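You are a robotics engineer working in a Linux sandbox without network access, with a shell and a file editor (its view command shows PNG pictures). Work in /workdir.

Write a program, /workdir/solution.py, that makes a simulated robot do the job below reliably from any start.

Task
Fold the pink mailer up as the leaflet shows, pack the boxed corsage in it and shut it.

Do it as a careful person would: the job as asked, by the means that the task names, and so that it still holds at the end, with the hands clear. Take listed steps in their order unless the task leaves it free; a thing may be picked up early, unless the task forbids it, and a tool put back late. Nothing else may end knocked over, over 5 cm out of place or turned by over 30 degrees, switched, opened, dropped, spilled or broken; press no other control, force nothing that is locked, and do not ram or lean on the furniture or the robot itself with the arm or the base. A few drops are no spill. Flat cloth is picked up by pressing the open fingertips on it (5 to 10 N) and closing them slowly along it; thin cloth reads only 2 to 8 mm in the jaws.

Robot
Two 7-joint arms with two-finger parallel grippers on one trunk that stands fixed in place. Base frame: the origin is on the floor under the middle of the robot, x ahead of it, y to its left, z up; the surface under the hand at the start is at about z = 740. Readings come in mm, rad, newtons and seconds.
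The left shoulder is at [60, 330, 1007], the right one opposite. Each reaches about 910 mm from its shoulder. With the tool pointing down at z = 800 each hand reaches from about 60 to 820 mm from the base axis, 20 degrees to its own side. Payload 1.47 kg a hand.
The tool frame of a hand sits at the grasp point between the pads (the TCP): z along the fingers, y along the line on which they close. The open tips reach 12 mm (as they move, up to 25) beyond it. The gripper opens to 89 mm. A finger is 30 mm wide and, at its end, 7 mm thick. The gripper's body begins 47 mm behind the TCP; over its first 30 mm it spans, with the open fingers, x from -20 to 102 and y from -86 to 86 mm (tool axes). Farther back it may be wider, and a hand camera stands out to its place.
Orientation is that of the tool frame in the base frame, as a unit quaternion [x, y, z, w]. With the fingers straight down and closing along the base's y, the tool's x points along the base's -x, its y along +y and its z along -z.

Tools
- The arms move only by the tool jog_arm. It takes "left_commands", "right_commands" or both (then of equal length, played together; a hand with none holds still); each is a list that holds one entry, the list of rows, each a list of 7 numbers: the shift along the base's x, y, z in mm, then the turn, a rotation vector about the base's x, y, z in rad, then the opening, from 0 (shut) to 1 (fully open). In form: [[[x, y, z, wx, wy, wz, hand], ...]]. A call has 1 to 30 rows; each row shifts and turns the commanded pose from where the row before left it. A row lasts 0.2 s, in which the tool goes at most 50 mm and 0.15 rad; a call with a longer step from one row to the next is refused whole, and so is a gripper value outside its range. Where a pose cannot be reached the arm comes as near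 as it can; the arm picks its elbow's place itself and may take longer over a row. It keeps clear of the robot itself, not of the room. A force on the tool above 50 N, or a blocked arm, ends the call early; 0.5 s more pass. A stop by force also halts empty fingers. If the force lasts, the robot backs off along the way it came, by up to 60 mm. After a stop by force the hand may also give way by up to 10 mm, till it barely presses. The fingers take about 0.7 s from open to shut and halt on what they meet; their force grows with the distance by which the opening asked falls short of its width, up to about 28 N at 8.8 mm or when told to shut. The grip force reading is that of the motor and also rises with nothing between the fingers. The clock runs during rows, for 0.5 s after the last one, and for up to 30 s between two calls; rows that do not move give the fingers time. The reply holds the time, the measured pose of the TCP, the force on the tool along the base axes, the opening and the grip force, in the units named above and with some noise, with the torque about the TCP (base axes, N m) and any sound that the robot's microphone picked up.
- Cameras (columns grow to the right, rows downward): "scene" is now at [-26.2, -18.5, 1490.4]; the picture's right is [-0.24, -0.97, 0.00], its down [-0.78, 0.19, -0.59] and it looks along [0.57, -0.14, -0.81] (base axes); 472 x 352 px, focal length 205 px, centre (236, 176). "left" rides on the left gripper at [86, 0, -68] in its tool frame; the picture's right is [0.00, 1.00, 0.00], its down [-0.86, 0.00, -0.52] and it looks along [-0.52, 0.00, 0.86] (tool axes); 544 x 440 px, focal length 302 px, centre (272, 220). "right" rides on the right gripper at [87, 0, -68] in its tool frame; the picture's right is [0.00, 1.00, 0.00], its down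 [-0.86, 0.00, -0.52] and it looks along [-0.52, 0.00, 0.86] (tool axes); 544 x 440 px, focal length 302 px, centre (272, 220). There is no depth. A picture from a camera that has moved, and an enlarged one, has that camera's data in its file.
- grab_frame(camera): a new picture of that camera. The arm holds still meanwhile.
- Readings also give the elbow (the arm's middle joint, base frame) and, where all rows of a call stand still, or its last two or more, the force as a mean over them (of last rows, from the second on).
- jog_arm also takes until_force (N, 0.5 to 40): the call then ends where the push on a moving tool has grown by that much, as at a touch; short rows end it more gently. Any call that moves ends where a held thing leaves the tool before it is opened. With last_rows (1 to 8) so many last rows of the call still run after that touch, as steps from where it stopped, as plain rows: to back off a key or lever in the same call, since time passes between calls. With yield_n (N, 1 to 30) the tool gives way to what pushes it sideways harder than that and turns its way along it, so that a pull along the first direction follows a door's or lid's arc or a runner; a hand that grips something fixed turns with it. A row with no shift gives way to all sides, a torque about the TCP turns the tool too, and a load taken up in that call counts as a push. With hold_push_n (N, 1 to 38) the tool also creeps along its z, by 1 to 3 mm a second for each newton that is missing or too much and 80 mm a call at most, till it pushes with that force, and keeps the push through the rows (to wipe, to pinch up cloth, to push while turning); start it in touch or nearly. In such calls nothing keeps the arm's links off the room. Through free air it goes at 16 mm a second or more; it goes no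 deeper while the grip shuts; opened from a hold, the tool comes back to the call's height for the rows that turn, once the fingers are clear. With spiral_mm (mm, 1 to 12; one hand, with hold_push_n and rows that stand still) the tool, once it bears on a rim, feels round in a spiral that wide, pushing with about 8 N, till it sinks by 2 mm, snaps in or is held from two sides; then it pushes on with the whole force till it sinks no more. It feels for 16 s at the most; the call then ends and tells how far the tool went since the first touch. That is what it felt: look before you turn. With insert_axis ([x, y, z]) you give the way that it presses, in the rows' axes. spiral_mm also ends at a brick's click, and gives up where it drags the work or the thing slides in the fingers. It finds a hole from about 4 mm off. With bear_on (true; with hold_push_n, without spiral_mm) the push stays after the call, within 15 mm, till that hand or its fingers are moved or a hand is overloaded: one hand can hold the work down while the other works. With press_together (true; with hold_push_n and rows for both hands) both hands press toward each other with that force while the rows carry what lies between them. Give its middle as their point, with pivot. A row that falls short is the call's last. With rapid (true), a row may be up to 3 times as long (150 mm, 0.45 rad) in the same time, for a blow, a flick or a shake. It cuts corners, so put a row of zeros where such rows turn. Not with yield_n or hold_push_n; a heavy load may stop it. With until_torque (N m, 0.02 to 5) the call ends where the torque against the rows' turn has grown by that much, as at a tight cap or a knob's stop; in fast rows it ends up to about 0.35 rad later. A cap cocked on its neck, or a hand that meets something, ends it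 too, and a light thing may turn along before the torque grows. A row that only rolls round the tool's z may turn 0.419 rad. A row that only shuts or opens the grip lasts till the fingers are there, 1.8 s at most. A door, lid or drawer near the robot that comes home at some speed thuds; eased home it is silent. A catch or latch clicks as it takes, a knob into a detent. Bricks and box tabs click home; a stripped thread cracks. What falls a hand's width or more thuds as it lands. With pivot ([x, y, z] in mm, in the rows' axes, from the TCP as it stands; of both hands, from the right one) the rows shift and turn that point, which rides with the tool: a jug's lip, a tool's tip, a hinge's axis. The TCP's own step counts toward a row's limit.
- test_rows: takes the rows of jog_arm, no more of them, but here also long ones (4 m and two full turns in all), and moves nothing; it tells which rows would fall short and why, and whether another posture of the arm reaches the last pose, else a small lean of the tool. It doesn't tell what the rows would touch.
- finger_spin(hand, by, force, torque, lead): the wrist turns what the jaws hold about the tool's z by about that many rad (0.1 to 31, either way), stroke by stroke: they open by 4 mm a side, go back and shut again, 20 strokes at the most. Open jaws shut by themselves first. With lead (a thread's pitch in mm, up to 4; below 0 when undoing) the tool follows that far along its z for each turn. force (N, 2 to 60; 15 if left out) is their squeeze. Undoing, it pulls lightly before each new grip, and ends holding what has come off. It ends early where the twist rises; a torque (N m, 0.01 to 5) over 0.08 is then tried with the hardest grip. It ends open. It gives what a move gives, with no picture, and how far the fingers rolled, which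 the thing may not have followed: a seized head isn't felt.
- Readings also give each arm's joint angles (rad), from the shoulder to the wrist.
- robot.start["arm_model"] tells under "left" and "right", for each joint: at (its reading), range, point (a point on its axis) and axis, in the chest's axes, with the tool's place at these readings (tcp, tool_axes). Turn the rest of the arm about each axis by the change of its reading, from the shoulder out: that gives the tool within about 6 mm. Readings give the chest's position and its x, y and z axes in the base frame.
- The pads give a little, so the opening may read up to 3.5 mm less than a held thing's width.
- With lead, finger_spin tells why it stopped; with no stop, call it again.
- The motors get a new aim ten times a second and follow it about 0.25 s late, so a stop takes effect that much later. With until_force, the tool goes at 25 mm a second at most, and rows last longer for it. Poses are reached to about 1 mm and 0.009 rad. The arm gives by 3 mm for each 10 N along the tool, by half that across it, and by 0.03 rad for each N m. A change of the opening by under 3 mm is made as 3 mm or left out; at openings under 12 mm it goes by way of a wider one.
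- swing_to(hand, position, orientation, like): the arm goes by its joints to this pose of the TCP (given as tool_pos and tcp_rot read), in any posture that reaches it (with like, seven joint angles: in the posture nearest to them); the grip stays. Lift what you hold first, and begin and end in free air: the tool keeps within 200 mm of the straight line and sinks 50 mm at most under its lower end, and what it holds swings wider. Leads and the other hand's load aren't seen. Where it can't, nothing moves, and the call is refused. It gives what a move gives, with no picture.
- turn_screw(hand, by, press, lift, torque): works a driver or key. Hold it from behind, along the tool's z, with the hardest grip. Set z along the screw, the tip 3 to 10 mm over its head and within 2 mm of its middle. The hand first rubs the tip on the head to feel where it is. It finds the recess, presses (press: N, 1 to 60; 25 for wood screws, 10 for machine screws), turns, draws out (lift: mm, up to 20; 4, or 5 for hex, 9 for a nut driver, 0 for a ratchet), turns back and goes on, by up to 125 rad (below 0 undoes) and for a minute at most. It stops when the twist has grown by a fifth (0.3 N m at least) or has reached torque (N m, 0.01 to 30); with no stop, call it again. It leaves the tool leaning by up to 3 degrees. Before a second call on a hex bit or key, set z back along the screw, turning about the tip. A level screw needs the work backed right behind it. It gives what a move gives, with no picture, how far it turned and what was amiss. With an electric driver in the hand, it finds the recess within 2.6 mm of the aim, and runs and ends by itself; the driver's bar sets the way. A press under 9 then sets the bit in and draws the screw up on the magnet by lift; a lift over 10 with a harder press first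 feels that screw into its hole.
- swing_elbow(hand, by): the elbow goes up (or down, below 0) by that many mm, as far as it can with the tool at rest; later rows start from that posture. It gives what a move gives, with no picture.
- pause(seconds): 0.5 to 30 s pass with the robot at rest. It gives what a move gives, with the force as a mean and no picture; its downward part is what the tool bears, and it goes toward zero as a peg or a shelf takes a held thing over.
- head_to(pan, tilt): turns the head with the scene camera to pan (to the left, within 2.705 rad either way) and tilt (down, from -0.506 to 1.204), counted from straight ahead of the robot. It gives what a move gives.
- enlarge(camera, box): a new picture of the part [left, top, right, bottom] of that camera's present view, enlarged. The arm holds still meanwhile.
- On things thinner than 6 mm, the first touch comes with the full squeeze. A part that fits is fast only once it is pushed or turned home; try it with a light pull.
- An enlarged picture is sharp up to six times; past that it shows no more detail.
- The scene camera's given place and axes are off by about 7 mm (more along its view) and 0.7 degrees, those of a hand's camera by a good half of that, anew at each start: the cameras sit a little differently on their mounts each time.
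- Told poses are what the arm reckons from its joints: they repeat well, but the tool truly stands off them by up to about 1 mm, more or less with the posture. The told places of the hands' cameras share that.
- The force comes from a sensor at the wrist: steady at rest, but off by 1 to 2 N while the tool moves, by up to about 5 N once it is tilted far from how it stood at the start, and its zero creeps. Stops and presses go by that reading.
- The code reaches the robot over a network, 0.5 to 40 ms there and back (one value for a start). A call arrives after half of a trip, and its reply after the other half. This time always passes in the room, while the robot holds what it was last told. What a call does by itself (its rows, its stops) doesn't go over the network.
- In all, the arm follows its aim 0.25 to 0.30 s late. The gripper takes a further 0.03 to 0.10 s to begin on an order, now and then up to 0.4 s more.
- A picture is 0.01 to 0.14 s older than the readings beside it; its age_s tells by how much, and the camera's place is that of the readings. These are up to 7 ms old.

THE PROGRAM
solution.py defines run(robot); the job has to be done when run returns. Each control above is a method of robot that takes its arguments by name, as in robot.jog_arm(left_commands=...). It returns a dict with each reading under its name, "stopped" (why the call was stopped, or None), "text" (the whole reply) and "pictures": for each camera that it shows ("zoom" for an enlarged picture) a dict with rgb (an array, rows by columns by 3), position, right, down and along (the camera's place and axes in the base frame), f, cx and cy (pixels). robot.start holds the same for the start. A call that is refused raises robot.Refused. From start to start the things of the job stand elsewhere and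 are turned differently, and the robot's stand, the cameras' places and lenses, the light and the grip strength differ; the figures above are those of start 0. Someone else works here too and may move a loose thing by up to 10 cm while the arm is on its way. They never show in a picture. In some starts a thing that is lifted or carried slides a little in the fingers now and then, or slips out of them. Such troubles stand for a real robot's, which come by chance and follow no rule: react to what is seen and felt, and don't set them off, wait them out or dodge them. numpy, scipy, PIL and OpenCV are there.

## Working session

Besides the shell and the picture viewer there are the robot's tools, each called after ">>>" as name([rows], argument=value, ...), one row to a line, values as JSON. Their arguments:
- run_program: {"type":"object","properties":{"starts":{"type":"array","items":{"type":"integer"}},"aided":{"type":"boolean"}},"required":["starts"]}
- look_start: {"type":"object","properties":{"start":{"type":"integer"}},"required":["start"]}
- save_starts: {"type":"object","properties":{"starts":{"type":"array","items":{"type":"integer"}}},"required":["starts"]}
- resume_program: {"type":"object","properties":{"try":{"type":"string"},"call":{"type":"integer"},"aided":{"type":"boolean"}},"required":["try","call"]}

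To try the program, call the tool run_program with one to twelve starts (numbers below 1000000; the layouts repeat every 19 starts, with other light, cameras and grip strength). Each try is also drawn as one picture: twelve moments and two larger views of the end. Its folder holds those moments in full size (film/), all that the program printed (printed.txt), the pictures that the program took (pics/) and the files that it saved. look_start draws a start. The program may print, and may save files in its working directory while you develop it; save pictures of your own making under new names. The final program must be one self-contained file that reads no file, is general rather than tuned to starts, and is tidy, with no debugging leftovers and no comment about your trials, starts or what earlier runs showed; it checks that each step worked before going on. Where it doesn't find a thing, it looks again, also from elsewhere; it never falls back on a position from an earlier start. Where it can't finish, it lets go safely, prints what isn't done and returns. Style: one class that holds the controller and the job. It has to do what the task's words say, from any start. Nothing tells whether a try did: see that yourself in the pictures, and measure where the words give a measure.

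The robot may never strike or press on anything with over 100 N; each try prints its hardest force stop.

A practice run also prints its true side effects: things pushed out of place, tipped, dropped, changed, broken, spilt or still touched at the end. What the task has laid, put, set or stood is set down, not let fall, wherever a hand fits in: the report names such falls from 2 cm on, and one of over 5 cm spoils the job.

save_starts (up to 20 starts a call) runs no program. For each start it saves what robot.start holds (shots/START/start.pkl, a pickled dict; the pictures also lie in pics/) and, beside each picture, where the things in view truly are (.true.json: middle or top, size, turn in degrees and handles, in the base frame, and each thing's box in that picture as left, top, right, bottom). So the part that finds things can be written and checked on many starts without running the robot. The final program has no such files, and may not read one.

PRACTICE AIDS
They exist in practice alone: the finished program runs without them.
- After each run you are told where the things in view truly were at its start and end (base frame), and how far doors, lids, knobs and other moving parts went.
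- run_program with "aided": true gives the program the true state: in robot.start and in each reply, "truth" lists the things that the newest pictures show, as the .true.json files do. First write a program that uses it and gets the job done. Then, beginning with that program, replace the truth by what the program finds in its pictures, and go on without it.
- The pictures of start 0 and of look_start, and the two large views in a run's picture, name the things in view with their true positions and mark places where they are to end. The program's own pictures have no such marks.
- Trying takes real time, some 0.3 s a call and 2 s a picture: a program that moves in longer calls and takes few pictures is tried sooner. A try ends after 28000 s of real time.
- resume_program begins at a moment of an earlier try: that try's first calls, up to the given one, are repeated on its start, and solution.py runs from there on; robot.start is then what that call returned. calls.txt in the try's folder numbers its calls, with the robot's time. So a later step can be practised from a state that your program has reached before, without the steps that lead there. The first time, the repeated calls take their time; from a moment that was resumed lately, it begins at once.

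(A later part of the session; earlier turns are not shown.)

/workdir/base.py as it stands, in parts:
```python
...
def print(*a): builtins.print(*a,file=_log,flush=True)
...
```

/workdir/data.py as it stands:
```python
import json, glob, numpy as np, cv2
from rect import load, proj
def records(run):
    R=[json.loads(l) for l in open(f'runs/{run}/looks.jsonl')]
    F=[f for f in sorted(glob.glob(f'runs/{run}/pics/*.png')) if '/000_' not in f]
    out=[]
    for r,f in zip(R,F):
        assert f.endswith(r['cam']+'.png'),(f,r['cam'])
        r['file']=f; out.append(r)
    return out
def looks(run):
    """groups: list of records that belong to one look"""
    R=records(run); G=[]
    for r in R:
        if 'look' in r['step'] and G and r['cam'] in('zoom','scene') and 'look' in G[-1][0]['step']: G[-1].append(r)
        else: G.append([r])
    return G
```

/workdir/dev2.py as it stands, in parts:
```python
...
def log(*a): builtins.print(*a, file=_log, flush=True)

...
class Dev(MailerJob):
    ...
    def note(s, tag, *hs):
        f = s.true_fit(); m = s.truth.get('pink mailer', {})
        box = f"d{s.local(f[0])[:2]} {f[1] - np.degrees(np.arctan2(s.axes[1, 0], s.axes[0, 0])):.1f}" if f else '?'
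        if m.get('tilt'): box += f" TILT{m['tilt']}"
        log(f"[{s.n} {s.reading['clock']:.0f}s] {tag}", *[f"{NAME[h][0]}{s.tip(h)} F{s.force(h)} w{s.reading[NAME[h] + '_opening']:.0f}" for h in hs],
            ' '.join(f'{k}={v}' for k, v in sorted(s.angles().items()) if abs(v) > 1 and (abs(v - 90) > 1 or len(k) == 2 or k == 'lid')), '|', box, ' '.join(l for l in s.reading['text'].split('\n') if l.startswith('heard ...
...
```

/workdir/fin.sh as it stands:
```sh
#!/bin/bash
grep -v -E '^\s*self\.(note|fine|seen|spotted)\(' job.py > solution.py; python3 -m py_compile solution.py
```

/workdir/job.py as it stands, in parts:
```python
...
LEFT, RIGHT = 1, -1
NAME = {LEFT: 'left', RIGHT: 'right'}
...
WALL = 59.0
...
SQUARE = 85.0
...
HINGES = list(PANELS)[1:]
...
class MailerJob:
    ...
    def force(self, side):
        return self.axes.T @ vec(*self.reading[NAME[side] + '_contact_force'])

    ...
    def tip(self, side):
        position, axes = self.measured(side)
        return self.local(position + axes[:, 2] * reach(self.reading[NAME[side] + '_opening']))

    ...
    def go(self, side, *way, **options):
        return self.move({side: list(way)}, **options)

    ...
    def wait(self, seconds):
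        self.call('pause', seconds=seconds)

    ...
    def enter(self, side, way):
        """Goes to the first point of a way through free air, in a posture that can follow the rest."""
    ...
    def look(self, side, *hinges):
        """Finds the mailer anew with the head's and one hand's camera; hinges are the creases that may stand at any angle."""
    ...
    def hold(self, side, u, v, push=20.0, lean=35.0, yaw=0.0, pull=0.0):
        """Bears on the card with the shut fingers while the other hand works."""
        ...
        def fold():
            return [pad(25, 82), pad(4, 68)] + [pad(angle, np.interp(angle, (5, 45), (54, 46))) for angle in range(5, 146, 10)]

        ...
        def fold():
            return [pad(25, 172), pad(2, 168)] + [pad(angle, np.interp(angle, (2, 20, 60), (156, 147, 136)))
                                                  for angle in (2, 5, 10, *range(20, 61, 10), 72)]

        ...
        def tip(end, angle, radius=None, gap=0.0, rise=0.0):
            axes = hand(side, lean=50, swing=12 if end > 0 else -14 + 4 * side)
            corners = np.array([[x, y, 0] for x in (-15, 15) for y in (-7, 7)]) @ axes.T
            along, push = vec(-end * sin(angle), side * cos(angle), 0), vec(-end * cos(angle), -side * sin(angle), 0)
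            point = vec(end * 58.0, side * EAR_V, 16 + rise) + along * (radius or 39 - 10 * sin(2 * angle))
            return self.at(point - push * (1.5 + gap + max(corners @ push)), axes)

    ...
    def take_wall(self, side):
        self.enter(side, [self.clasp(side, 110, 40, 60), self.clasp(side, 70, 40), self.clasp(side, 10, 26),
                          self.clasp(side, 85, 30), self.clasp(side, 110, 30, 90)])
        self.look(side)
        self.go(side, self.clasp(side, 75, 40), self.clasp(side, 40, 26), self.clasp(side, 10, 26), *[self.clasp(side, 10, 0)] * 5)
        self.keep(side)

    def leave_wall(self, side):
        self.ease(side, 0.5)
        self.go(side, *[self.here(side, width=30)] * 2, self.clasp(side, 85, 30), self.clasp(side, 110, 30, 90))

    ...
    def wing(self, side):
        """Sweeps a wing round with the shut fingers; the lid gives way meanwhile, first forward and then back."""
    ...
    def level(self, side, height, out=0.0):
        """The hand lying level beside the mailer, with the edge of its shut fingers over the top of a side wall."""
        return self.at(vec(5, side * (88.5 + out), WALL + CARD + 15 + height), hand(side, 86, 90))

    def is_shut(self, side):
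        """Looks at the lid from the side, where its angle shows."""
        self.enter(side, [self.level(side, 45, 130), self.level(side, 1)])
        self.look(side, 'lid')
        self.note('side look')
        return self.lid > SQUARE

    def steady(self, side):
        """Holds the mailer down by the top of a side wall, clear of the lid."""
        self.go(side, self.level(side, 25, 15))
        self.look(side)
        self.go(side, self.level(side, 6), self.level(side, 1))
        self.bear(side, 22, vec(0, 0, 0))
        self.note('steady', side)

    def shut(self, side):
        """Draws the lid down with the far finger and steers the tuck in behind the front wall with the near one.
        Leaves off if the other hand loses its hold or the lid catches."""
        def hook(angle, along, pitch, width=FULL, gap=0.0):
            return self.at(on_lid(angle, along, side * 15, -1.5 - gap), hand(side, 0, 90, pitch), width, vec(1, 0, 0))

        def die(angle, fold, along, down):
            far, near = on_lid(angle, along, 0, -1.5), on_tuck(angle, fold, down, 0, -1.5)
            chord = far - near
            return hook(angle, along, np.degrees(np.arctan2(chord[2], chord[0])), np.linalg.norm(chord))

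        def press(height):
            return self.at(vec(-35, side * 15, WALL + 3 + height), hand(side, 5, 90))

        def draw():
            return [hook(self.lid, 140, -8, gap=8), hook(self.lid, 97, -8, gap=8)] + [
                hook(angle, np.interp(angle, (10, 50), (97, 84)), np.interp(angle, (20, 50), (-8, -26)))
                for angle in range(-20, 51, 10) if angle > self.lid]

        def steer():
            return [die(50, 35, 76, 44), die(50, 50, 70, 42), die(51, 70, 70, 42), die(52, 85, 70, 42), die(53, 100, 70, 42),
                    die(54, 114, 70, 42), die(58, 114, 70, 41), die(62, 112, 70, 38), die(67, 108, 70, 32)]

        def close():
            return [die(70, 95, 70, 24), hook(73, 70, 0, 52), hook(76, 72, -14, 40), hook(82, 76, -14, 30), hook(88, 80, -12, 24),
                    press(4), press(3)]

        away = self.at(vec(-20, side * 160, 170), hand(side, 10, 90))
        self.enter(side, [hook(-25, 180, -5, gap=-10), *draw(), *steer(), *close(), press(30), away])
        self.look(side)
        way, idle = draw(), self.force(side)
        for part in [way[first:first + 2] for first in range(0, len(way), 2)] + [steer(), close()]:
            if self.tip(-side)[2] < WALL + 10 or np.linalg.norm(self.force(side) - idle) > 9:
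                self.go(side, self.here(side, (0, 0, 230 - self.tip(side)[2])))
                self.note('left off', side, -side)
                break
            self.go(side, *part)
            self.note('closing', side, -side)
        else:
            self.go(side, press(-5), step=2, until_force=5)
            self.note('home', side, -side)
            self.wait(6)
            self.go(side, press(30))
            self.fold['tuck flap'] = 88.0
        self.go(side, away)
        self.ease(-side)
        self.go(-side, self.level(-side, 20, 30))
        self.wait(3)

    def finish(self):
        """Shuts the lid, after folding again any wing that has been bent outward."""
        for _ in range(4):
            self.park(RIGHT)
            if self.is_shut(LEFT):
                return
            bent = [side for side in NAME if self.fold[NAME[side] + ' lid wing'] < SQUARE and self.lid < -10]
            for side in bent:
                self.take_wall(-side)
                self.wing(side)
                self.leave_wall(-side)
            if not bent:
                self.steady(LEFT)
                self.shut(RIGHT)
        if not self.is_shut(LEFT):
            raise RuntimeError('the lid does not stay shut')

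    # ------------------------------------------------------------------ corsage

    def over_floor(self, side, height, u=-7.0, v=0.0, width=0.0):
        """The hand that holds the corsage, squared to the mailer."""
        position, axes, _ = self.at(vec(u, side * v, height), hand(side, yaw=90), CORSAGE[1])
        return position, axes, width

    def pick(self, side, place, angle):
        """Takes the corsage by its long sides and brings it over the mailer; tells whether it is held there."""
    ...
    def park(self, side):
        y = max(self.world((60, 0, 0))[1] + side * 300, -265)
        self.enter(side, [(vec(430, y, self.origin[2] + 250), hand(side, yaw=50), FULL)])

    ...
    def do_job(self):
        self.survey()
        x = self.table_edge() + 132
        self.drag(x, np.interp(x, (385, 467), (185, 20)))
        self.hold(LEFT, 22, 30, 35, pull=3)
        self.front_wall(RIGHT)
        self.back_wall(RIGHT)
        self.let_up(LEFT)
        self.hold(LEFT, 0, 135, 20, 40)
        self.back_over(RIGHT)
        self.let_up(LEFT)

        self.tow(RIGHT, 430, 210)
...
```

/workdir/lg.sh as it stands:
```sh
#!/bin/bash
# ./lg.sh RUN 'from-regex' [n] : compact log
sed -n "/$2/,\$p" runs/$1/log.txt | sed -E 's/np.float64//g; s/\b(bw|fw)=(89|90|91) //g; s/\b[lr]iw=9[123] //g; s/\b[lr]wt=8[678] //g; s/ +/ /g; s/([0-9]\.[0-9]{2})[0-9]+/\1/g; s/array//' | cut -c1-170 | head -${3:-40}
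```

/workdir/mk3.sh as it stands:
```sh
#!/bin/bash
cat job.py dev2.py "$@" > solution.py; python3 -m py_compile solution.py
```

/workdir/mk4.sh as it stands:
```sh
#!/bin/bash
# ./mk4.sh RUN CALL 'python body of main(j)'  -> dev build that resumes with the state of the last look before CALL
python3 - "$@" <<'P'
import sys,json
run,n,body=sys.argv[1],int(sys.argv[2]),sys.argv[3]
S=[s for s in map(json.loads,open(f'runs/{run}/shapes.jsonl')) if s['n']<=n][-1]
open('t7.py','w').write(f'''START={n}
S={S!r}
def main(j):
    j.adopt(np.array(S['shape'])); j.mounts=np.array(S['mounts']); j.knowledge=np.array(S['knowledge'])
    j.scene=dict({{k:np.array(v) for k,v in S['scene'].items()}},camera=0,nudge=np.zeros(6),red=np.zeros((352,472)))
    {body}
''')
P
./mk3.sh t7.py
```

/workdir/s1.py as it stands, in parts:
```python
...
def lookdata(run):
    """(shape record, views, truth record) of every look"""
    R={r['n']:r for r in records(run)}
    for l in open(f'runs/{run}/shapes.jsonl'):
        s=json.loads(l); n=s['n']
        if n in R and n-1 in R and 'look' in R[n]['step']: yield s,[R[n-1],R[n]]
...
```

>>> run_program(starts=[199,202,203,205], aided=true)

```text
start 199: the program ran to its end; ended at 563 s after 350 calls; force stops 2, the hardest at 50 N; side effects: none; picture: runs/086_start199/film.png
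truly, at the start (base frame, mm): pink mailer middle [390.0, 40.0, 741.0], turned -119.0 degrees; boxed corsage middle [541.0, -298.0, 757.0], turned -149.0 degrees; pink mailer inside top [393.0, 38.0, 743.0], turned -119.0 degrees; pink mailer right lid wing middle [488.0, -135.0, 741.0], turned to 0.0 degrees (shut 90.0, open 0.0); pink mailer right back ear middle [407.0, -102.0, 741.0], turned to 0.0 degrees (shut 90.0, open 0.0); pink mailer right inner wall middle [298.0, -125.0, 741.0], turned to 0.0 degrees (shut 90.0, open 0.0); pink mailer right wall top middle [314.0, -96.0, 741.0], turned to 0.0 degrees (shut 90.0, open 0.0); pink mailer right outer wall middle [330.0, -68.0, 741.0], turned to -0.0 degrees (shut 90.0, open 0.0); pink mailer lid middle [538.0, -44.0, 741.0], turned to -0.0 degrees (shut 90.0, open 0.0); pink mailer left front ear middle [372.0, 181.0, 741.0], turned to -0.0 degrees (shut 90.0, open 0.0); pink mailer back wall middle [465.0, -3.0, 741.0], turned to -0.0 degrees (shut 90.0, open 0.0); pink mailer front wall middle [315.0, 81.0, 741.0], turned to 0.0 degrees (shut 90.0, open 0.0); pink mailer left outer wall middle [450.0, 147.0, 741.0], turned to -0.0 degrees (shut 90.0, open 0.0); pink mailer left wall top middle [466.0, 175.0, 741.0], turned to 0.0 degrees (shut 90.0, open 0.0); pink mailer tuck flap middle [609.0, -83.0, 741.0], turned to -0.0 degrees (shut 90.0, open 0.0); pink mailer left inner wall middle [482.0, 204.0, 741.0], turned to 0.0 degrees (shut 90.0, open 0.0)
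truly, at the end (base frame, mm): pink mailer middle [416.0, 145.0, 741.0], turned -89.0 degrees; pink mailer left wall top middle [415.0, 235.0, 801.0], turned to 88.9 degrees (shut 90.0, open 0.0); pink mailer left outer wall middle [414.0, 239.0, 771.0], turned to 89.5 degrees (shut 90.0, open 0.0); pink mailer left inner wall middle [415.0, 232.0, 772.0], turned to 90.4 degrees (shut 90.0, open 0.0); pink mailer left lid wing middle [415.0, 227.0, 777.0], turned to 90.4 degrees (shut 90.0, open 0.0); pink mailer lid middle [416.0, 145.0, 798.0], turned to 91.2 degrees (shut 90.0, open 0.0); pink mailer back wall middle [472.0, 146.0, 771.0], turned to 91.1 degrees (shut 90.0, open 0.0); pink mailer tuck flap middle [362.0, 144.0, 770.0], turned to 88.3 degrees (shut 90.0, open 0.0); pink mailer front wall middle [359.0, 144.0, 771.0], turned to 89.3 degrees (shut 90.0, open 0.0); pink mailer right wall top middle [417.0, 55.0, 801.0], turned to 86.3 degrees (shut 90.0, open 0.0); pink mailer right outer wall middle [418.0, 52.0, 771.0], turned to 89.5 degrees (shut 90.0, open 0.0); pink mailer right inner wall middle [417.0, 59.0, 772.0], turned to 93.0 degrees (shut 90.0, open 0.0); pink mailer right lid wing middle [418.0, 64.0, 777.0], turned to 91.2 degrees (shut 90.0, open 0.0); pink mailer right front ear middle [386.0, 55.0, 770.0], turned to 89.5 degrees (shut 90.0, open 0.0); mailer leaflet middle [813.0, -31.0, 873.0], turned -81.0 degrees
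truly, parts that move: pink mailer right lid wing turns from 90 (shut) to 0 (open) degrees: 0 at the start, -1.5 to 157.4 on the way, 91.2 at the end; pink mailer right back ear turns from 90 (shut) to 0 (open) degrees: 0 at the start, -1.1 to 155.3 on the way, 89.5 at the end; pink mailer right inner wall turns from 90 (shut) to 0 (open) degrees: 0 at the start, 0 to 129.9 on the way, 93 at the end; pink mailer right wall top turns from 90 (shut) to 0 (open) degrees: 0 at the start, 0 to 94.9 on the way, 86.3 at the end; pink mailer right outer wall turns from 90 (shut) to 0 (open) degrees: -0 at the start, -0.1 to 90.6 on the way, 89.5 at the end; pink mailer lid turns from 90 (shut) to 0 (open) degrees: -0 at the start, -55.2 to 91.2 on the way, 91.2 at the end; pink mailer left front ear turns from 90 (shut) to 0 (open) degrees: -0 at the start, -5.9 to 155.6 on the way, 89.5 at the end; pink mailer back wall turns from 90 (shut) to 0 (open) degrees: -0 at the start, -0 to 136.9 on the way, 91.1 at the end

start 202: the program ran to its end; ended at 579 s after 356 calls; force stops 0; side effects: none; picture: runs/086_start202/film.png
truly, at the start (base frame, mm): pink mailer middle [428.0, 40.0, 741.0], turned -81.0 degrees; boxed corsage middle [613.0, -209.0, 757.0], turned 120.0 degrees; pink mailer inside top [432.0, 41.0, 743.0], turned -81.0 degrees; pink mailer right inner wall middle [457.0, -146.0, 741.0], turned to 0.0 degrees (shut 90.0, open 0.0); pink mailer right wall top middle [452.0, -114.0, 741.0], turned to 0.0 degrees (shut 90.0, open 0.0); pink mailer right outer wall middle [447.0, -82.0, 741.0], turned to -0.0 degrees (shut 90.0, open 0.0); pink mailer right front ear middle [362.0, -87.0, 741.0], turned to -0.0 degrees (shut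 90.0, open 0.0); pink mailer left front ear middle [327.0, 140.0, 741.0], turned to -0.0 degrees (shut 90.0, open 0.0); pink mailer left outer wall middle [409.0, 161.0, 741.0], turned to -0.0 degrees (shut 90.0, open 0.0); pink mailer left wall top middle [404.0, 194.0, 741.0], turned to 0.0 degrees (shut 90.0, open 0.0); pink mailer right back ear middle [529.0, -60.0, 741.0], turned to 0.0 degrees (shut 90.0, open 0.0); pink mailer left inner wall middle [399.0, 226.0, 741.0], turned to 0.0 degrees (shut 90.0, open 0.0); pink mailer front wall middle [343.0, 27.0, 741.0], turned to 0.0 degrees (shut 90.0, open 0.0); pink mailer left back ear middle [494.0, 166.0, 741.0], turned to 0.0 degrees (shut 90.0, open 0.0); pink mailer back wall middle [513.0, 53.0, 741.0], turned to -0.0 degrees (shut 90.0, open 0.0); pink mailer right lid wing middle [613.0, -36.0, 741.0], turned to 0.0 degrees (shut 90.0, open 0.0)
truly, at the end (base frame, mm): pink mailer middle [421.0, 143.0, 741.0], turned -89.0 degrees; pink mailer left wall top middle [419.0, 233.0, 801.0], turned to 88.3 degrees (shut 90.0, open 0.0); pink mailer left outer wall middle [419.0, 236.0, 771.0], turned to 89.5 degrees (shut 90.0, open 0.0); pink mailer left inner wall middle [419.0, 229.0, 772.0], turned to 91.0 degrees (shut 90.0, open 0.0); pink mailer left lid wing middle [420.0, 224.0, 777.0], turned to 92.0 degrees (shut 90.0, open 0.0); pink mailer lid middle [421.0, 143.0, 798.0], turned to 91.5 degrees (shut 90.0, open 0.0); pink mailer back wall middle [477.0, 144.0, 771.0], turned to 90.9 degrees (shut 90.0, open 0.0); pink mailer tuck flap middle [367.0, 142.0, 770.0], turned to 88.0 degrees (shut 90.0, open 0.0); pink mailer front wall middle [364.0, 142.0, 771.0], turned to 89.5 degrees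 (shut 90.0, open 0.0); pink mailer right wall top middle [422.0, 52.0, 801.0], turned to 87.4 degrees (shut 90.0, open 0.0); pink mailer right outer wall middle [422.0, 49.0, 771.0], turned to 89.5 degrees (shut 90.0, open 0.0); pink mailer right lid wing middle [423.0, 61.0, 777.0], turned to 90.5 degrees (shut 90.0, open 0.0); pink mailer right inner wall middle [422.0, 56.0, 772.0], turned to 91.9 degrees (shut 90.0, open 0.0); pink mailer right front ear middle [390.0, 52.0, 770.0], turned to 89.5 degrees (shut 90.0, open 0.0)
truly, parts that move: pink mailer right inner wall turns from 90 (shut) to 0 (open) degrees: 0 at the start, 0 to 128.5 on the way, 91.9 at the end; pink mailer right wall top turns from 90 (shut) to 0 (open) degrees: 0 at the start, 0 to 94.9 on the way, 87.4 at the end; pink mailer right outer wall turns from 90 (shut) to 0 (open) degrees: -0 at the start, -0.1 to 90.6 on the way, 89.5 at the end; pink mailer right front ear turns from 90 (shut) to 0 (open) degrees: -0 at the start, -9.9 to 157.6 on the way, 89.5 at the end; pink mailer left front ear turns from 90 (shut) to 0 (open) degrees: -0 at the start, -9.9 to 158.3 on the way, 89.5 at the end; pink mailer left outer wall turns from 90 (shut) to 0 (open) degrees: -0 at the start, -0.4 to 90.5 on the way, 89.5 at the end; pink mailer left wall top turns from 90 (shut) to 0 (open) degrees: 0 at the start, 0 to 94.9 on the way, 88.3 at the end; pink mailer right back ear turns from 90 (shut) to 0 (open) degrees: 0 at the start, -1.1 to 156.9 on the way, 89.5 at the end

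start 203: the program ran to its end; ended at 537 s after 325 calls; force stops 0; side effects: none; picture: runs/086_start203/film.png
truly, at the start (base frame, mm): pink mailer middle [405.0, 44.0, 741.0], turned -76.0 degrees; boxed corsage middle [503.0, -268.0, 757.0], turned -170.0 degrees; pink mailer inside top [409.0, 45.0, 743.0], turned -76.0 degrees; pink mailer right inner wall middle [450.0, -139.0, 741.0], turned to 0.0 degrees (shut 90.0, open 0.0); pink mailer right wall top middle [442.0, -108.0, 741.0], turned to 0.0 degrees (shut 90.0, open 0.0); pink mailer right outer wall middle [434.0, -76.0, 741.0], turned to -0.0 degrees (shut 90.0, open 0.0); pink mailer right front ear middle [350.0, -88.0, 741.0], turned to -0.0 degrees (shut 90.0, open 0.0); pink mailer left back ear middle [460.0, 175.0, 741.0], turned to 0.0 degrees (shut 90.0, open 0.0); pink mailer left outer wall middle [376.0, 163.0, 741.0], turned to -0.0 degrees (shut 90.0, open 0.0); pink mailer right back ear middle [514.0, -48.0, 741.0], turned to 0.0 degrees (shut 90.0, open 0.0); pink mailer left wall top middle [368.0, 195.0, 741.0], turned to 0.0 degrees (shut 90.0, open 0.0); pink mailer left inner wall middle [360.0, 226.0, 741.0], turned to 0.0 degrees (shut 90.0, open 0.0); pink mailer left lid wing middle [547.0, 185.0, 741.0], turned to 0.0 degrees (shut 90.0, open 0.0); pink mailer back wall middle [489.0, 64.0, 741.0], turned to -0.0 degrees (shut 90.0, open 0.0); pink mailer left front ear middle [296.0, 135.0, 741.0], turned to -0.0 degrees (shut 90.0, open 0.0); pink mailer lid middle [571.0, 84.0, 741.0], turned to -0.0 degrees (shut 90.0, open 0.0)
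truly, at the end (base frame, mm): pink mailer left wall top middle [420.0, 231.0, 801.0], turned to 87.7 degrees (shut 90.0, open 0.0); pink mailer left outer wall middle [420.0, 234.0, 771.0], turned to 89.5 degrees (shut 90.0, open 0.0); pink mailer left inner wall middle [420.0, 227.0, 772.0], turned to 91.6 degrees (shut 90.0, open 0.0); pink mailer left lid wing middle [420.0, 222.0, 777.0], turned to 90.9 degrees (shut 90.0, open 0.0); pink mailer lid middle [420.0, 141.0, 798.0], turned to 91.4 degrees (shut 90.0, open 0.0); pink mailer back wall middle [476.0, 141.0, 771.0], turned to 91.0 degrees (shut 90.0, open 0.0); pink mailer tuck flap middle [366.0, 141.0, 770.0], turned to 88.1 degrees (shut 90.0, open 0.0); pink mailer front wall middle [363.0, 141.0, 771.0], turned to 89.4 degrees (shut 90.0, open 0.0); pink mailer right wall top middle [420.0, 51.0, 801.0], turned to 87.6 degrees (shut 90.0, open 0.0); pink mailer right outer wall middle [420.0, 47.0, 771.0], turned to 89.5 degrees (shut 90.0, open 0.0); pink mailer right lid wing middle [421.0, 59.0, 777.0], turned to 90.3 degrees (shut 90.0, open 0.0); pink mailer right inner wall middle [420.0, 54.0, 772.0], turned to 91.7 degrees (shut 90.0, open 0.0); pink mailer right front ear middle [388.0, 51.0, 770.0], turned to 89.5 degrees (shut 90.0, open 0.0)
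truly, parts that move: pink mailer right inner wall turns from 90 (shut) to 0 (open) degrees: 0 at the start, 0 to 133.2 on the way, 91.7 at the end; pink mailer right wall top turns from 90 (shut) to 0 (open) degrees: 0 at the start, -0.1 to 94.9 on the way, 87.6 at the end; pink mailer right outer wall turns from 90 (shut) to 0 (open) degrees: -0 at the start, -0.1 to 90.5 on the way, 89.5 at the end; pink mailer right front ear turns from 90 (shut) to 0 (open) degrees: -0 at the start, -9.5 to 158.6 on the way, 89.5 at the end; pink mailer left back ear turns from 90 (shut) to 0 (open) degrees: 0 at the start, -3.4 to 157.5 on the way, 89.5 at the end; pink mailer left outer wall turns from 90 (shut) to 0 (open) degrees: -0 at the start, -0.9 to 90.5 on the way, 89.5 at the end; pink mailer right back ear turns from 90 (shut) to 0 (open) degrees: 0 at the start, -1.1 to 155.9 on the way, 89.5 at the end; pink mailer left wall top turns from 90 (shut) to 0 (open) degrees: 0 at the start, 0 to 94.9 on the way, 87.7 at the end

start 205: the program ran to its end; ended at 601 s after 365 calls; force stops 2, the hardest at 50 N; side effects: none; picture: runs/086_start205/film.png
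truly, at the start (base frame, mm): pink mailer middle [362.0, 100.0, 741.0], turned -53.0 degrees; boxed corsage middle [578.0, -127.0, 757.0], turned -17.0 degrees; pink mailer inside top [365.0, 102.0, 743.0], turned -53.0 degrees; pink mailer left lid wing middle [435.0, 286.0, 741.0], turned to 0.0 degrees (shut 90.0, open 0.0); pink mailer left back ear middle [360.0, 243.0, 741.0], turned to 0.0 degrees (shut 90.0, open 0.0); pink mailer lid middle [497.0, 203.0, 741.0], turned to -0.0 degrees (shut 90.0, open 0.0); pink mailer tuck flap middle [562.0, 252.0, 741.0], turned to -0.0 degrees (shut 90.0, open 0.0); pink mailer back wall middle [430.0, 152.0, 741.0], turned to -0.0 degrees (shut 90.0, open 0.0); pink mailer left outer wall middle [287.0, 198.0, 741.0], turned to -0.0 degrees (shut 90.0, open 0.0); pink mailer left wall top middle [267.0, 224.0, 741.0], turned to 0.0 degrees (shut 90.0, open 0.0); pink mailer left inner wall middle [248.0, 250.0, 741.0], turned to 0.0 degrees (shut 90.0, open 0.0); pink mailer right front ear middle [364.0, -43.0, 741.0], turned to -0.0 degrees (shut 90.0, open 0.0); pink mailer right lid wing middle [561.0, 121.0, 741.0], turned to 0.0 degrees (shut 90.0, open 0.0); pink mailer right wall top middle [456.0, -24.0, 741.0], turned to 0.0 degrees (shut 90.0, open 0.0); pink mailer right inner wall middle [476.0, -50.0, 741.0], turned to 0.0 degrees (shut 90.0, open 0.0); pink mailer right outer wall middle [436.0, 2.0, 741.0], turned to -0.0 degrees (shut 90.0, open 0.0)
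truly, at the end (base frame, mm): pink mailer middle [418.0, 143.0, 741.0], turned -90.0 degrees; pink mailer left wall top middle [418.0, 233.0, 801.0], turned to 87.3 degrees (shut 90.0, open 0.0); pink mailer left outer wall middle [418.0, 236.0, 771.0], turned to 89.5 degrees (shut 90.0, open 0.0); pink mailer left inner wall middle [418.0, 229.0, 772.0], turned to 92.0 degrees (shut 90.0, open 0.0); pink mailer left lid wing middle [419.0, 224.0, 777.0], turned to 92.0 degrees (shut 90.0, open 0.0); pink mailer lid middle [419.0, 143.0, 798.0], turned to 91.5 degrees (shut 90.0, open 0.0); pink mailer back wall middle [474.0, 143.0, 771.0], turned to 90.9 degrees (shut 90.0, open 0.0); pink mailer tuck flap middle [365.0, 142.0, 770.0], turned to 88.1 degrees (shut 90.0, open 0.0); pink mailer front wall middle [362.0, 142.0, 771.0], turned to 89.4 degrees (shut 90.0, open 0.0); pink mailer right wall top middle [419.0, 52.0, 801.0], turned to 86.8 degrees (shut 90.0, open 0.0); pink mailer right outer wall middle [419.0, 49.0, 771.0], turned to 89.5 degrees (shut 90.0, open 0.0); pink mailer right inner wall middle [419.0, 56.0, 772.0], turned to 92.5 degrees (shut 90.0, open 0.0); pink mailer right lid wing middle [420.0, 62.0, 777.0], turned to 94.3 degrees (shut 90.0, open 0.0); pink mailer right front ear middle [387.0, 52.0, 770.0], turned to 89.5 degrees (shut 90.0, open 0.0)
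truly, parts that move: pink mailer left lid wing turns from 90 (shut) to 0 (open) degrees: 0 at the start, -1.5 to 156.5 on the way, 92 at the end; pink mailer left back ear turns from 90 (shut) to 0 (open) degrees: 0 at the start, -3.3 to 158.4 on the way, 89.7 at the end; pink mailer lid turns from 90 (shut) to 0 (open) degrees: -0 at the start, -52.2 to 91.5 on the way, 91.5 at the end; pink mailer tuck flap turns from 90 (shut) to 0 (open) degrees: -0 at the start, -0.1 to 111.8 on the way, 88.1 at the end; pink mailer back wall turns from 90 (shut) to 0 (open) degrees: -0 at the start, -0 to 136.8 on the way, 90.9 at the end; pink mailer left outer wall turns from 90 (shut) to 0 (open) degrees: -0 at the start, -1.1 to 90.5 on the way, 89.5 at the end; pink mailer left wall top turns from 90 (shut) to 0 (open) degrees: 0 at the start, -0.1 to 94.9 on the way, 87.3 at the end; pink mailer left inner wall turns from 90 (shut) to 0 (open) degrees: 0 at the start, -0.1 to 132.6 on the way, 92 at the end
```

```bash
cd /workdir && cat > an.sh <<'E'
#!/bin/bash
# anomalies of a run
for d in runs/$1*; do echo "== $d: flicks $(grep -c flicked $d/log.txt) overs $(grep -c ' over ' $d/log.txt) latched $(grep -c 'latched' $d/log.txt) drags $(grep -c 'dragged' $d/log.txt) tows $(grep -c towed $d/log.txt) lidback $(grep -c 'lid back' $d/log.txt) held $(grep -c 'corsage held' $d/log.txt) cors $(grep -c 'corsage at' $d/log.txt) side $(grep -c 'side look' $d/log.txt) $(grep errs $d/log.txt)"
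grep -E "limit|SEE|OFF|ELBOW|TROUBLE|renewed|searched|refused|left off|blocked" $d/log.txt | sed -E 's/ +/ /g; s/stopped in //; s/\(the readings.*//' | cut -c1-120 | head -${2:-12}; done
E
chmod +x an.sh; ./an.sh 086; ./an.sh 084 0
```

```text
== runs/086_start199: flicks 6 overs 12 latched 2 drags 1 tows 1 lidback 1 held 1 cors 2 side 2 errs [0.2 0.9 0.1] [0.6 0.4 0.1]
STOP 55 row 7 (left hand): the force on the tool passed its limit at 50 N 
[59 74s] hold renewed l[20.9 30. 4.1] F[-1. -1.5 35.7] w0 | d[3.5 0.4] 1.5 
STOP 66 row 7 (left hand): the force on the tool passed its limit at 50 N 
[69 87s] hold renewed l[19.3 27.2 3.9] F[-0.2 -3.4 34.9] w0 | d[ 3.4 -0.4] 1.2 
OFF 91 right [ 4.4 -2.4 1.9] 0.012 [ 5.7 -2.4 2.3] 
OFF 157 right [-0.1 0.3 -5.5] 0.01 [-0. -0.1 0. ] 
== runs/086_start202: flicks 5 overs 12 latched 2 drags 1 tows 1 lidback 1 held 1 cors 2 side 3 errs [-0.5  0.8  0.1] [0.3 0.3 0.2]
[62 84s] searched [0. 0. 0.] fw=82 | d[ 0.5 -0.5] 0.1 
 SEE 62 ('front wall',) [-0.6 0.5 0.1] ag 0.50 
OFF 84 left [ 2.1 -1.9 -4.3] 0.024 [ 0.5 0.8 -0.6] 
OFF 141 right [-0.3 -0.2 -5.9] 0.016 [0.1 0.1 0. ] 
[204 323s] searched [9. 0. 3.] bw=90 fw=91 lbe=92 lfe=92 lid=4 | d[2.6 1.3] 0.4 
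 SEE 204 ('lid',) [-0. 0.8 0.1] ag 0.47 
OFF 240 right [-1.4 -2.5 -4.9] 0.011 [0.3 0.6 0.1] 
[257 415s] searched [0. 0. 0.] bw=89 fw=90 lid=-27 liw=92 | d[ 2. -0.7] 0.5 
 SEE 257 ('right lid wing',) [0. 1.3 0.3] ag 0.50 
[260 421s] searched [0. 0. 0.] bw=89 fw=90 liw=92 | d[-0.2 -1.6] -0.6 
 SEE 260 () [-0.4 0.5 0.3] ag 0.42 
[274 451s] searched [0. 0. 0.] bw=89 fw=90 lid=-27 llw=92 lwt=87 | d[ 1.5 -0.3] -0.6 TILT1 
== runs/086_start203: flicks 4 overs 12 latched 2 drags 1 tows 1 lidback 1 held 1 cors 2 side 2 errs [-0.7  0.9  0.2] [0.3 0.4 0.1]
[62 85s] searched [0. 0. 0.] fw=82 | d[ 1.3 -0.6] 0.2 
 SEE 62 ('front wall',) [-1. 0.5 -0.1] ag 0.50 
OFF 134 right [-0. -0.6 -6.1] 0.013 [-0.1 0.1 -0.4] 
OFF 233 right [ 0.3 -0.9 -5.3] 0.009 [-0.1 0.2 -0.6] 
== runs/086_start205: flicks 5 overs 13 latched 2 drags 1 tows 1 lidback 1 held 1 cors 2 side 3 errs [1.2 1.2 0.1] [0.3 0.4 0.1]
STOP 56 row 7 (left hand): the force on the tool passed its limit at 50 N 
[59 80s] hold renewed l[21.9 30.2 3.1] F[-1.6 -3.7 36. ] w0 | d[2.6 0.4] 1.4 
STOP 66 row 5 (left hand): the force on the tool passed its limit at 50 N 
[69 92s] hold renewed l[18.1 27.9 3.3] F[-1.7 -1.4 34. ] w0 | d[3. 1.2] 1.2 
OFF 70 right [-5.4 0.4 0.2] 0.013 [-5.9 -1.1 2.9] 
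OFF 151 right [ 1.7 -0.3 -5.1] 0.017 [-0.1 -0.2 0.1] 
== runs/084_start193: flicks 5 overs 12 latched 2 drags 1 tows 1 lidback 1 held 1 cors 2 side 0 errs [0.3 0.3 0. ] [0.3 0.3 0.2]
== runs/084_start194: flicks 4 overs 12 latched 2 drags 1 tows 1 lidback 1 held 2 cors 3 side 0 errs [-0.5  0.2 -0. ] [0.3 0.4 0.1]
== runs/084_start196: flicks 4 overs 12 latched 2 drags 1 tows 1 lidback 1 held 1 cors 2 side 0 errs [ 6.1  7.4 -0.4] [22.9 32.7  2.7]
== runs/084_start198: flicks 4 overs 12 latched 2 drags 1 tows 1 lidback 1 held 1 cors 2 side 0 errs [-0.7  0.2  0. ] [0.3 0.5 0.1]
```

```bash
cd /workdir && ./lg.sh 086_start199 '\] hold ' 14; python3 - <<'E'
import json
for l in open('/workdir/runs/086_start199/q.jsonl'):
    r=json.loads(l)
    if 46<=r['n']<=56: print(r['n'],r['tool'],list(r['kw'])[:2],r['left_tool_pos'],r['left_contact_force'],r['right_contact_force'])
E
for s in 202 205; do ./lg.sh 086_start$s 'side look' 40 | grep -v -E "closing|plan|searched" | head -12; done
```

```text
[49 62s] hold l[19.8 30.7 3.9] F[-2.9 -1.7 34.8] w0 | d[-0.4 -0.5] -0.0 
STOP 55 stopped in row 7 (left hand): the force on the tool passed its limit at 50 N (the readings are from after the stop); the
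[59 74s] hold renewed l[20.9 30. 4.1] F[-1. -1.5 35.7] w0 | d[3.5 0.4] 1.5 
[60 76s] flicked 0.1 r[-36.5 -34.5 50.7] F[0.1 0.2 0.4] w89 | d[3.5 0.6] 1.5 
STOP 66 stopped in row 7 (left hand): the force on the tool passed its limit at 50 N (the readings are from after the stop); the
[69 87s] hold renewed l[19.3 27.2 3.9] F[-0.2 -3.4 34.9] w0 | d[ 3.4 -0.4] 1.2 
[70 88s] flicked -0.3 r[-33.9 -35.5 50.4] F[0.1 0.2 0.1] w89 | d[ 3.4 -0.4] 1.2 
[76 95s] flicked -0.2 r[-36.7 -34.2 51.2] F[-6.5 -3.3 4.2] w89 fw=60 | d[ 2.6 -0. ] 0.8 
[80 101s] front wall over r[ 24.4 -53.7 41.4] F[-2. -1. 5.9] w89 l[16.6 26.3 3.9] F[ 2.3 -1.6 33.4] w0 fw=137 lfe=-3 rfe=-3 | d[ 0.4 -1. ] -0.2 
[84 111s] front wall done fw=81 | d[ 0.1 -1.2] -0.0 
OFF 91 right [ 4.4 -2.4 1.9] 0.01 [ 5.7 -2.4 2.3] 
[91 122s] flicked -0.6 r[125.4 -97.2 107.3] F[ 5.7 -2.4 2.3] w89 bw=33 fw=81 lid=15 rlw=3 | d[-1. -1.] -0.7 
[95 127s] back wall over r[ 54.8 -104.3 129.1] F[1.4 0.1 0.1] w89 l[16.5 26.3 3.9] F[-0.3 -0.8 34.9] w0 bw=68 fw=81 lid=11 rlw=3 | d[ 0.1 -1.1] -0.1 
[99 131s] back wall done bw=30 fw=81 | d[ 0.4 -1.2] -0.1 
47 jog_arm ['left_commands'] [384.8, 229.8, 768.5] [-0.1, 0.3, -0.1] [0.0, -0.1, 0.1]
48 jog_arm ['left_commands'] [383.3, 231.1, 764.5] [4.2, -1.2, 10.0] [0.1, -0.3, 0.0]
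49 jog_arm ['left_commands', 'hold_push_n'] [383.3, 231.1, 763.6] [-2.9, -1.7, 34.8] [0.0, -0.1, -0.2]
50 jog_arm ['right_commands'] [383.4, 231.1, 763.6] [-2.6, -1.9, 34.4] [0.4, -0.1, 0.5]
53 jog_arm ['right_commands'] [383.4, 231.1, 763.6] [-2.7, -1.6, 34.5] [0.4, -0.4, 0.3]
54 jog_arm ['right_commands', 'until_force'] [383.4, 231.1, 763.6] [-2.8, -1.5, 34.8] [0.5, 0.0, 0.2]
55 jog_arm ['right_commands'] [384.7, 232.7, 765.6] [-0.1, 0.6, 1.9] [0.1, 0.3, -0.1]
56 jog_arm ['left_commands'] [385.5, 229.4, 766.0] [0.0, 0.1, -0.2] [0.3, 0.3, 0.2]
[300 488s] side look lid=-27 llw=92 tf=57 | d[ 0.2 -1.2] -0.4 
[306 495s] steady l[ 4.4 85.9 76.6] F[ 0.9 5.1 21.7] w0 lid=-27 llw=92 tf=57 | d[ 0.3 -0.8] -0.4 
STOP 317 stopped in row 9 (right hand): the held thing left the tool; the commanded pose is now the measured one
[319 511s] home r[-34.4 -14.8 66.9] F[0.4 0.1 1.5] w0 l[ 4.4 85.9 76.5] F[ 2. 4.1 21.4] w0 lid=86 llw=92 tf=47 | d[ 0.6 -1. ] 0.0 
 SEE 330 ('lid',) [-0.6 1.2 0. ] ag 0.44 tuck flap=88(47)
[330 529s] side look lid=52 llw=92 tf=47 | d[ 0.6 -1.2] -0.0 
 SEE 333 () [-0.5 1.3 -0. ] ag 0.39 tuck flap=88(47)
[336 538s] steady l[ 5.2 88.2 76.5] F[ 0.7 5.1 21.5] w0 lid=52 llw=92 tf=47 | d[ 0.5 -1.2] 0.0 
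 SEE 339 () [-0.9 1. -0.1] ag 0.27 tuck flap=88(47)
[343 551s] home r[-35.5 -15.3 58.7] F[-0. -0.1 3.6] w0 l[ 5.7 88.1 76.5] F[ 1.5 4.5 21.5] w0 lid=92 llw=92 tf=88 | d[ 1. -1.1] 0.1 
[353 568s] side look lid=92 llw=92 tf=88 | d[ 0.2 -1.5] -0.1 
[356 579s] 10s lid=92 llw=92 tf=88 | d[ 0.1 -1.1] -0.1 
[310 505s] side look lid=-25 llw=92 rlw=92 tf=57 | d[-1.9 -1.7] -0.3 
[323 527s] right lid wing over r[ 72.6 -51.5 117.5] F[-2.9 -3.2 2.1] w0 l[-12.8 89.1 10.1] F[ 0.2 0.6 20.9] w9 lid=-36 rlw=162 tf=57 | d[-0.9 -1.7] 0.3 
[327 536s] right lid wing done lid=-26 llw=92 rlw=94 | d[-1. -1.9] -0.1 
[334 548s] side look lid=-25 llw=92 rlw=94 tf=57 | d[-1.8 -1.7] -0.1 
[341 556s] steady l[ 5. 88.4 76.3] F[ 2.1 -0.2 22.5] w0 lid=-25 llw=92 rlw=94 tf=57 | d[-1.3 -1.5] 0.1 
STOP 351 stopped in row 11 (right hand): the held thing left the tool; the commanded pose is now the measured one
[352 573s] home r[-34.6 -15. 59.9] F[-0.6 -0.7 1.2] w0 l[ 4.7 88.5 76.3] F[ 2.1 -0.4 22.6] w0 lid=92 llw=92 rlw=94 tf=88 | d[-1.2 -1. ] 0.4 
[362 590s] side look lid=92 llw=92 tf=88 | d[-1.6 -2. ] -0.1 
[365 601s] 10s lid=92 llw=92 tf=88 | d[-1.4 -1.5] -0.3 
errs [1.2 1.2 0.1] [0.3 0.4 0.1]
real 1491
```

```bash
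cd /workdir && ./lg.sh 086_start202 'steady' 12 | cut -c1-150; python3 - <<'E'
import json
from s1 import *
for run,a,b in(('086_start202',314,319),('086_start203',310,316)):
  for l in open(f'/workdir/runs/{run}/q.jsonl'):
    r=json.loads(l)
    if a<=r['n']<=b and 'right_commands' in r['kw']: print(r['n'],[round(x[6]*89) for x in r['kw']['right_commands'][0]],r['right_opening'],r['right_grip_force'])
for s,rs in lookdata('086_start205'):
    if s['n']>270: print(s['n'],[round(dict(zip(HINGES,s['shape'][6:]))[k]) for k in ('right lid wing','left lid wing','lid','tuck flap')],round(s['ag'],2),end=' | ')
E
```

```text
[306 495s] steady l[ 4.4 85.9 76.6] F[ 0.9 5.1 21.7] w0 lid=-27 llw=92 tf=57 | d[ 0.3 -0.8] -0.4 
[306 495s] plan right stay 0.82 best 0.61+0.08 [ 37. 41. 14. 57. -5. 87. -42.] lid=-27 llw=92 tf=57 | d[ 0.3 -0.8] -0.4 
[311 499s] closing r[ 65.4 -15.9 149.6] F[-0.4 0.5 0.2] w89 l[ 4.2 86.3 76.6] F[ 0.9 5.4 21.7] w0 lid=-27 llw=92 tf=57 | d[ 0.2 -0.3] -0.2 
[312 500s] closing r[ 31.1 -16. 162.4] F[0.5 0.1 0.1] w89 l[ 4.2 86.3 76.6] F[ 1.3 5. 21.6] w0 lid=-10 llw=92 tf=57 | d[ 0.2 -0.3] -0.2 
[313 501s] closing r[ -2.6 -15.5 163.4] F[0.5 0.5 0.2] w89 l[ 4.2 86.2 76.6] F[ 1.2 4.8 21.6] w0 lid=8 llw=92 tf=57 | d[ 0.2 -0.3] -0.2 
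[314 502s] closing r[-29.9 -15.7 151.7] F[ 1.3 -0.1 1. ] w89 l[ 4.1 86.2 76.6] F[ 0.6 4.8 21.7] w0 lid=26 llw=92 tf=57 | d[ 0.2 -0.3] -0.2 
[315 503s] closing r[-45.8 -15.5 136.6] F[ 0.1 -0.2 3.1] w89 l[ 4.2 86.2 76.7] F[ 0.4 4.8 22. ] w0 lid=46 llw=92 tf=57 | d[ 0.1 -0.3] 0.1 
[316 506s] closing r[-28.2 -15.2 83.6] F[-1.5 0. 3.7] w46 l[ 4.2 86.1 76.6] F[ 1.7 4.5 21.3] w0 lid=61 llw=92 tf=108 | d[-0.1 -0.6] -0.0 
STOP 317 stopped in row 9 (right hand): the held thing left the tool; the commanded pose is now the measured one
[318 509s] closing r[-34. -14.4 67.4] F[1. 0.7 4.4] w0 l[ 4.4 85.9 76.5] F[ 1.8 4.1 21.3] w0 lid=86 llw=92 tf=52 | d[ 0.6 -1. ] 0.0 
[319 511s] home r[-34.4 -14.8 66.9] F[0.4 0.1 1.5] w0 l[ 4.4 85.9 76.5] F[ 2. 4.1 21.4] w0 lid=86 llw=92 tf=47 | d[ 0.6 -1. ] 0.0 
[325 524s] plan right stay 1.09 best 0.28+0.00 [ -15. -16. 37. 126. 10. 67. -113.] lid=52 llw=92 tf=47 | d[ 0.4 -0.8] 0.4 
314 [89, 89] 88.8 0.3
315 [89, 89] 89.3 0.3
316 [75, 75, 68, 68, 62, 62, 55, 55, 47, 47, 46, 46, 45] 45.6 3.1
317 [47, 47, 52, 52, 40, 40, 30, 24, 0, 0, 0] 0.0 20.2
318 [0, 0] 0.0 19.2
319 [0, 0, 0, 0] 0.0 20.5
310 [47, 47, 52, 52, 40, 40, 30, 24, 0, 0, 0] 0.0 20.6
311 [0, 0, 0, 0] 0.0 22.5
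313 [0] 0.0 21.2
314 [0, 0, 0, 0] 0.0 20.7
271 [92, -2, -25, 57] 0.52 | 280 [92, -1, -24, 57] 0.59 | 285 [92, 92, -25, 56] 0.55 | 300 [85, 92, -25, 56] 0.61 | 310 [84, 92, -25, 57] 0.73 | 314 [84, 92, -25, 56] 0.66 | 322 [83, 92, -25, 57] 0.62 | 327 [94, 92, -25, 57] 0.59 | 334 [94, 92, -25, 57] 0.73 | 337 [94, 91, -25, 57] 0.7 | 344 [94, 92, -24, 56] 0.75 | 362 [94, 92, 86, 84] 0.61 | 
```

```bash
cd /workdir && python3 - <<'E'
s=open('job.py').read()
def rep(a,b,n=1):
    global s
    assert s.count(a)==n,(a,s.count(a)); s=s.replace(a,b)
rep("die(62, 112, 70, 38), die(67, 108, 70, 32)]","die(62, 112, 70, 38), die(67, 110, 70, 34), die(72, 106, 70, 30)]")
rep("[die(70, 95, 70, 24), hook(73, 70, 0, 52), hook(76, 72, -14, 40), hook(82, 76, -14, 30), hook(88, 80, -12, 24),",
    "[die(75, 95, 70, 22), hook(78, 70, 0, 52), hook(80, 72, -14, 40), hook(84, 76, -14, 30), hook(88, 80, -12, 24),")
rep("self.hold(LEFT, 22, 30, 35, pull=3)","self.hold(LEFT, 22, 30, 30, pull=3)")
rep('''        Leaves off if the other hand loses its hold or the lid catches."""''','''        Leaves off if the other hand loses its hold or the lid catches; tells whether the lid went home."""''')
rep("        way, idle = draw(), self.force(side)\n","        way, idle, home = draw(), self.force(side), False\n")
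rep('''            self.wait(6)
            self.go(side, press(30))
            self.fold['tuck flap'] = 88.0
''','''            home = self.tip(side)[2] < WALL + 4.5
            if home:
                self.fold['tuck flap'] = 88.0
                self.wait(6)
            self.go(side, press(30))
''')
rep('''        self.go(-side, self.level(-side, 20, 30))
        self.wait(3)
''','''        self.go(-side, self.level(-side, 20, 30))
        self.wait(3)
        return home
''')
a=s.index("    def is_shut("); b=s.index("    def steady(")
s=s[:a]+'''    def side_view(self, side):
        """Looks at the lid from the side, where its angle shows, with the other hand out of the way."""
        self.park(-side)
        self.enter(side, [self.level(side, 45, 130), self.level(side, 1)])
        self.look(side, 'lid')
        self.note('side look')

'''+s[b:]
a=s.index("    def finish("); b=s.index("    # ------------------------------------------------------------------ corsage")
s=s[:a]+'''    def finish(self):
        """Shuts the lid, after folding again any wing that has been bent outward."""
        self.side_view(LEFT)
        for side in NAME:
            if self.fold[NAME[side] + ' lid wing'] < SQUARE:
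                self.take_wall(-side)
                self.wing(side)
                self.leave_wall(-side)
                self.side_view(LEFT)
        for _ in range(4):
            self.steady(LEFT)
            home = self.shut(RIGHT)
            self.side_view(LEFT)
            if home and self.lid > 76:
                return
        raise RuntimeError('the lid does not stay shut')

'''+s[b:]
open('job.py','w').write(s)
E
grep -h "home r" runs/08[3-6]*/log.txt | cut -c1-45 | tr '\n' ' '; ./mk4.sh 086_start202 297 "j.width={LEFT:0,RIGHT:62}; j.finish(); j.note('end')"; sed -n '292,300p' runs/086_start202/calls.txt | tr '\n' ';'; grep -n "corsage at" runs/086_start202/log.txt | cut -c1-40
```

```text
[303 503s] home r[-36.1 -15.5  59.1] F[-0.2 - [311 510s] home r[-34.7 -14.3  59.5] F[-1.1 - [309 519s] home r[-35.6 -15.1  59.6] F[0.  0. [332 559s] home r[-35.1 -15.6  59.4] F[-0.9 - [310 515s] home r[-37.1 -10.8  69.8] F[-2.3   [334 558s] home r[-35.3 -15.2  57. ] F[ 0.3   [304 511s] home r[-35.7 -14.4  56.8] F[-0.1 - [302 499s] home r[-35.4 -14.8  59.2] F[ 0.1 - [313 515s] home r[-35.4 -15.8  59.6] F[0.  0. [337 534s] home r[-34.9 -15.1  58.5] F[-0.4 - [319 511s] home r[-34.4 -14.8  66.9] F[0.4 0. [343 551s] home r[-35.5 -15.3  58.7] F[-0.  - [311 504s] home r[-35.5 -14.8  59.2] F[-0.2 - [352 573s] home r[-34.6 -15.   59.9] F[-0.6 - 292 475.0 s jog_arm;293 480.5 s jog_arm;294 482.7 s jog_arm;295 482.7 s grab_frame;296 485.1 s swing_to;297 486.4 s jog_arm;298 487.7 s jog_arm;299 487.7 s enlarge;300 487.8 s grab_frame;84:[279 461s] corsage at [ 187.8 -350.7 
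92:[295 483s] corsage at [-4.5 -2.9  3. 
```

```bash
cd /workdir && ./fin.sh && wc -l solution.py && (python3 -m pyflakes solution.py 2>&1 | head); python3 - <<'E'
import ast,re
s=open('/workdir/solution.py').read(); t=ast.parse(s)
names=[n.name for n in ast.walk(t) if isinstance(n,ast.FunctionDef)]+[x.id for n in t.body if isinstance(n,ast.Assign) for x in ast.walk(n.targets[0]) if isinstance(x,ast.Name)]
print([n for n in names if len(re.findall(r'\b'+n+r'\b',s))<2])
for f in ast.walk(t):
    if isinstance(f,ast.FunctionDef):
        st={x.id for x in ast.walk(f) if isinstance(x,ast.Name) and isinstance(x.ctx,ast.Store)}|{a.arg for a in f.args.args}; ld={x.id for x in ast.walk(f) if isinstance(x,ast.Name) and isinstance(x.ctx,ast.Load)}
        if st-ld-{'_','self'}: print(f.name,st-ld-{'_','self'})
print(max(map(len,s.split('\n'))), sum(len(l)>140 for l in s.split('\n')))
E
cp job.py job_v6.py
```

```text
1306 solution.py
python3.13: No module named pyflakes
['__init__', 'TUCK']
145 2
```

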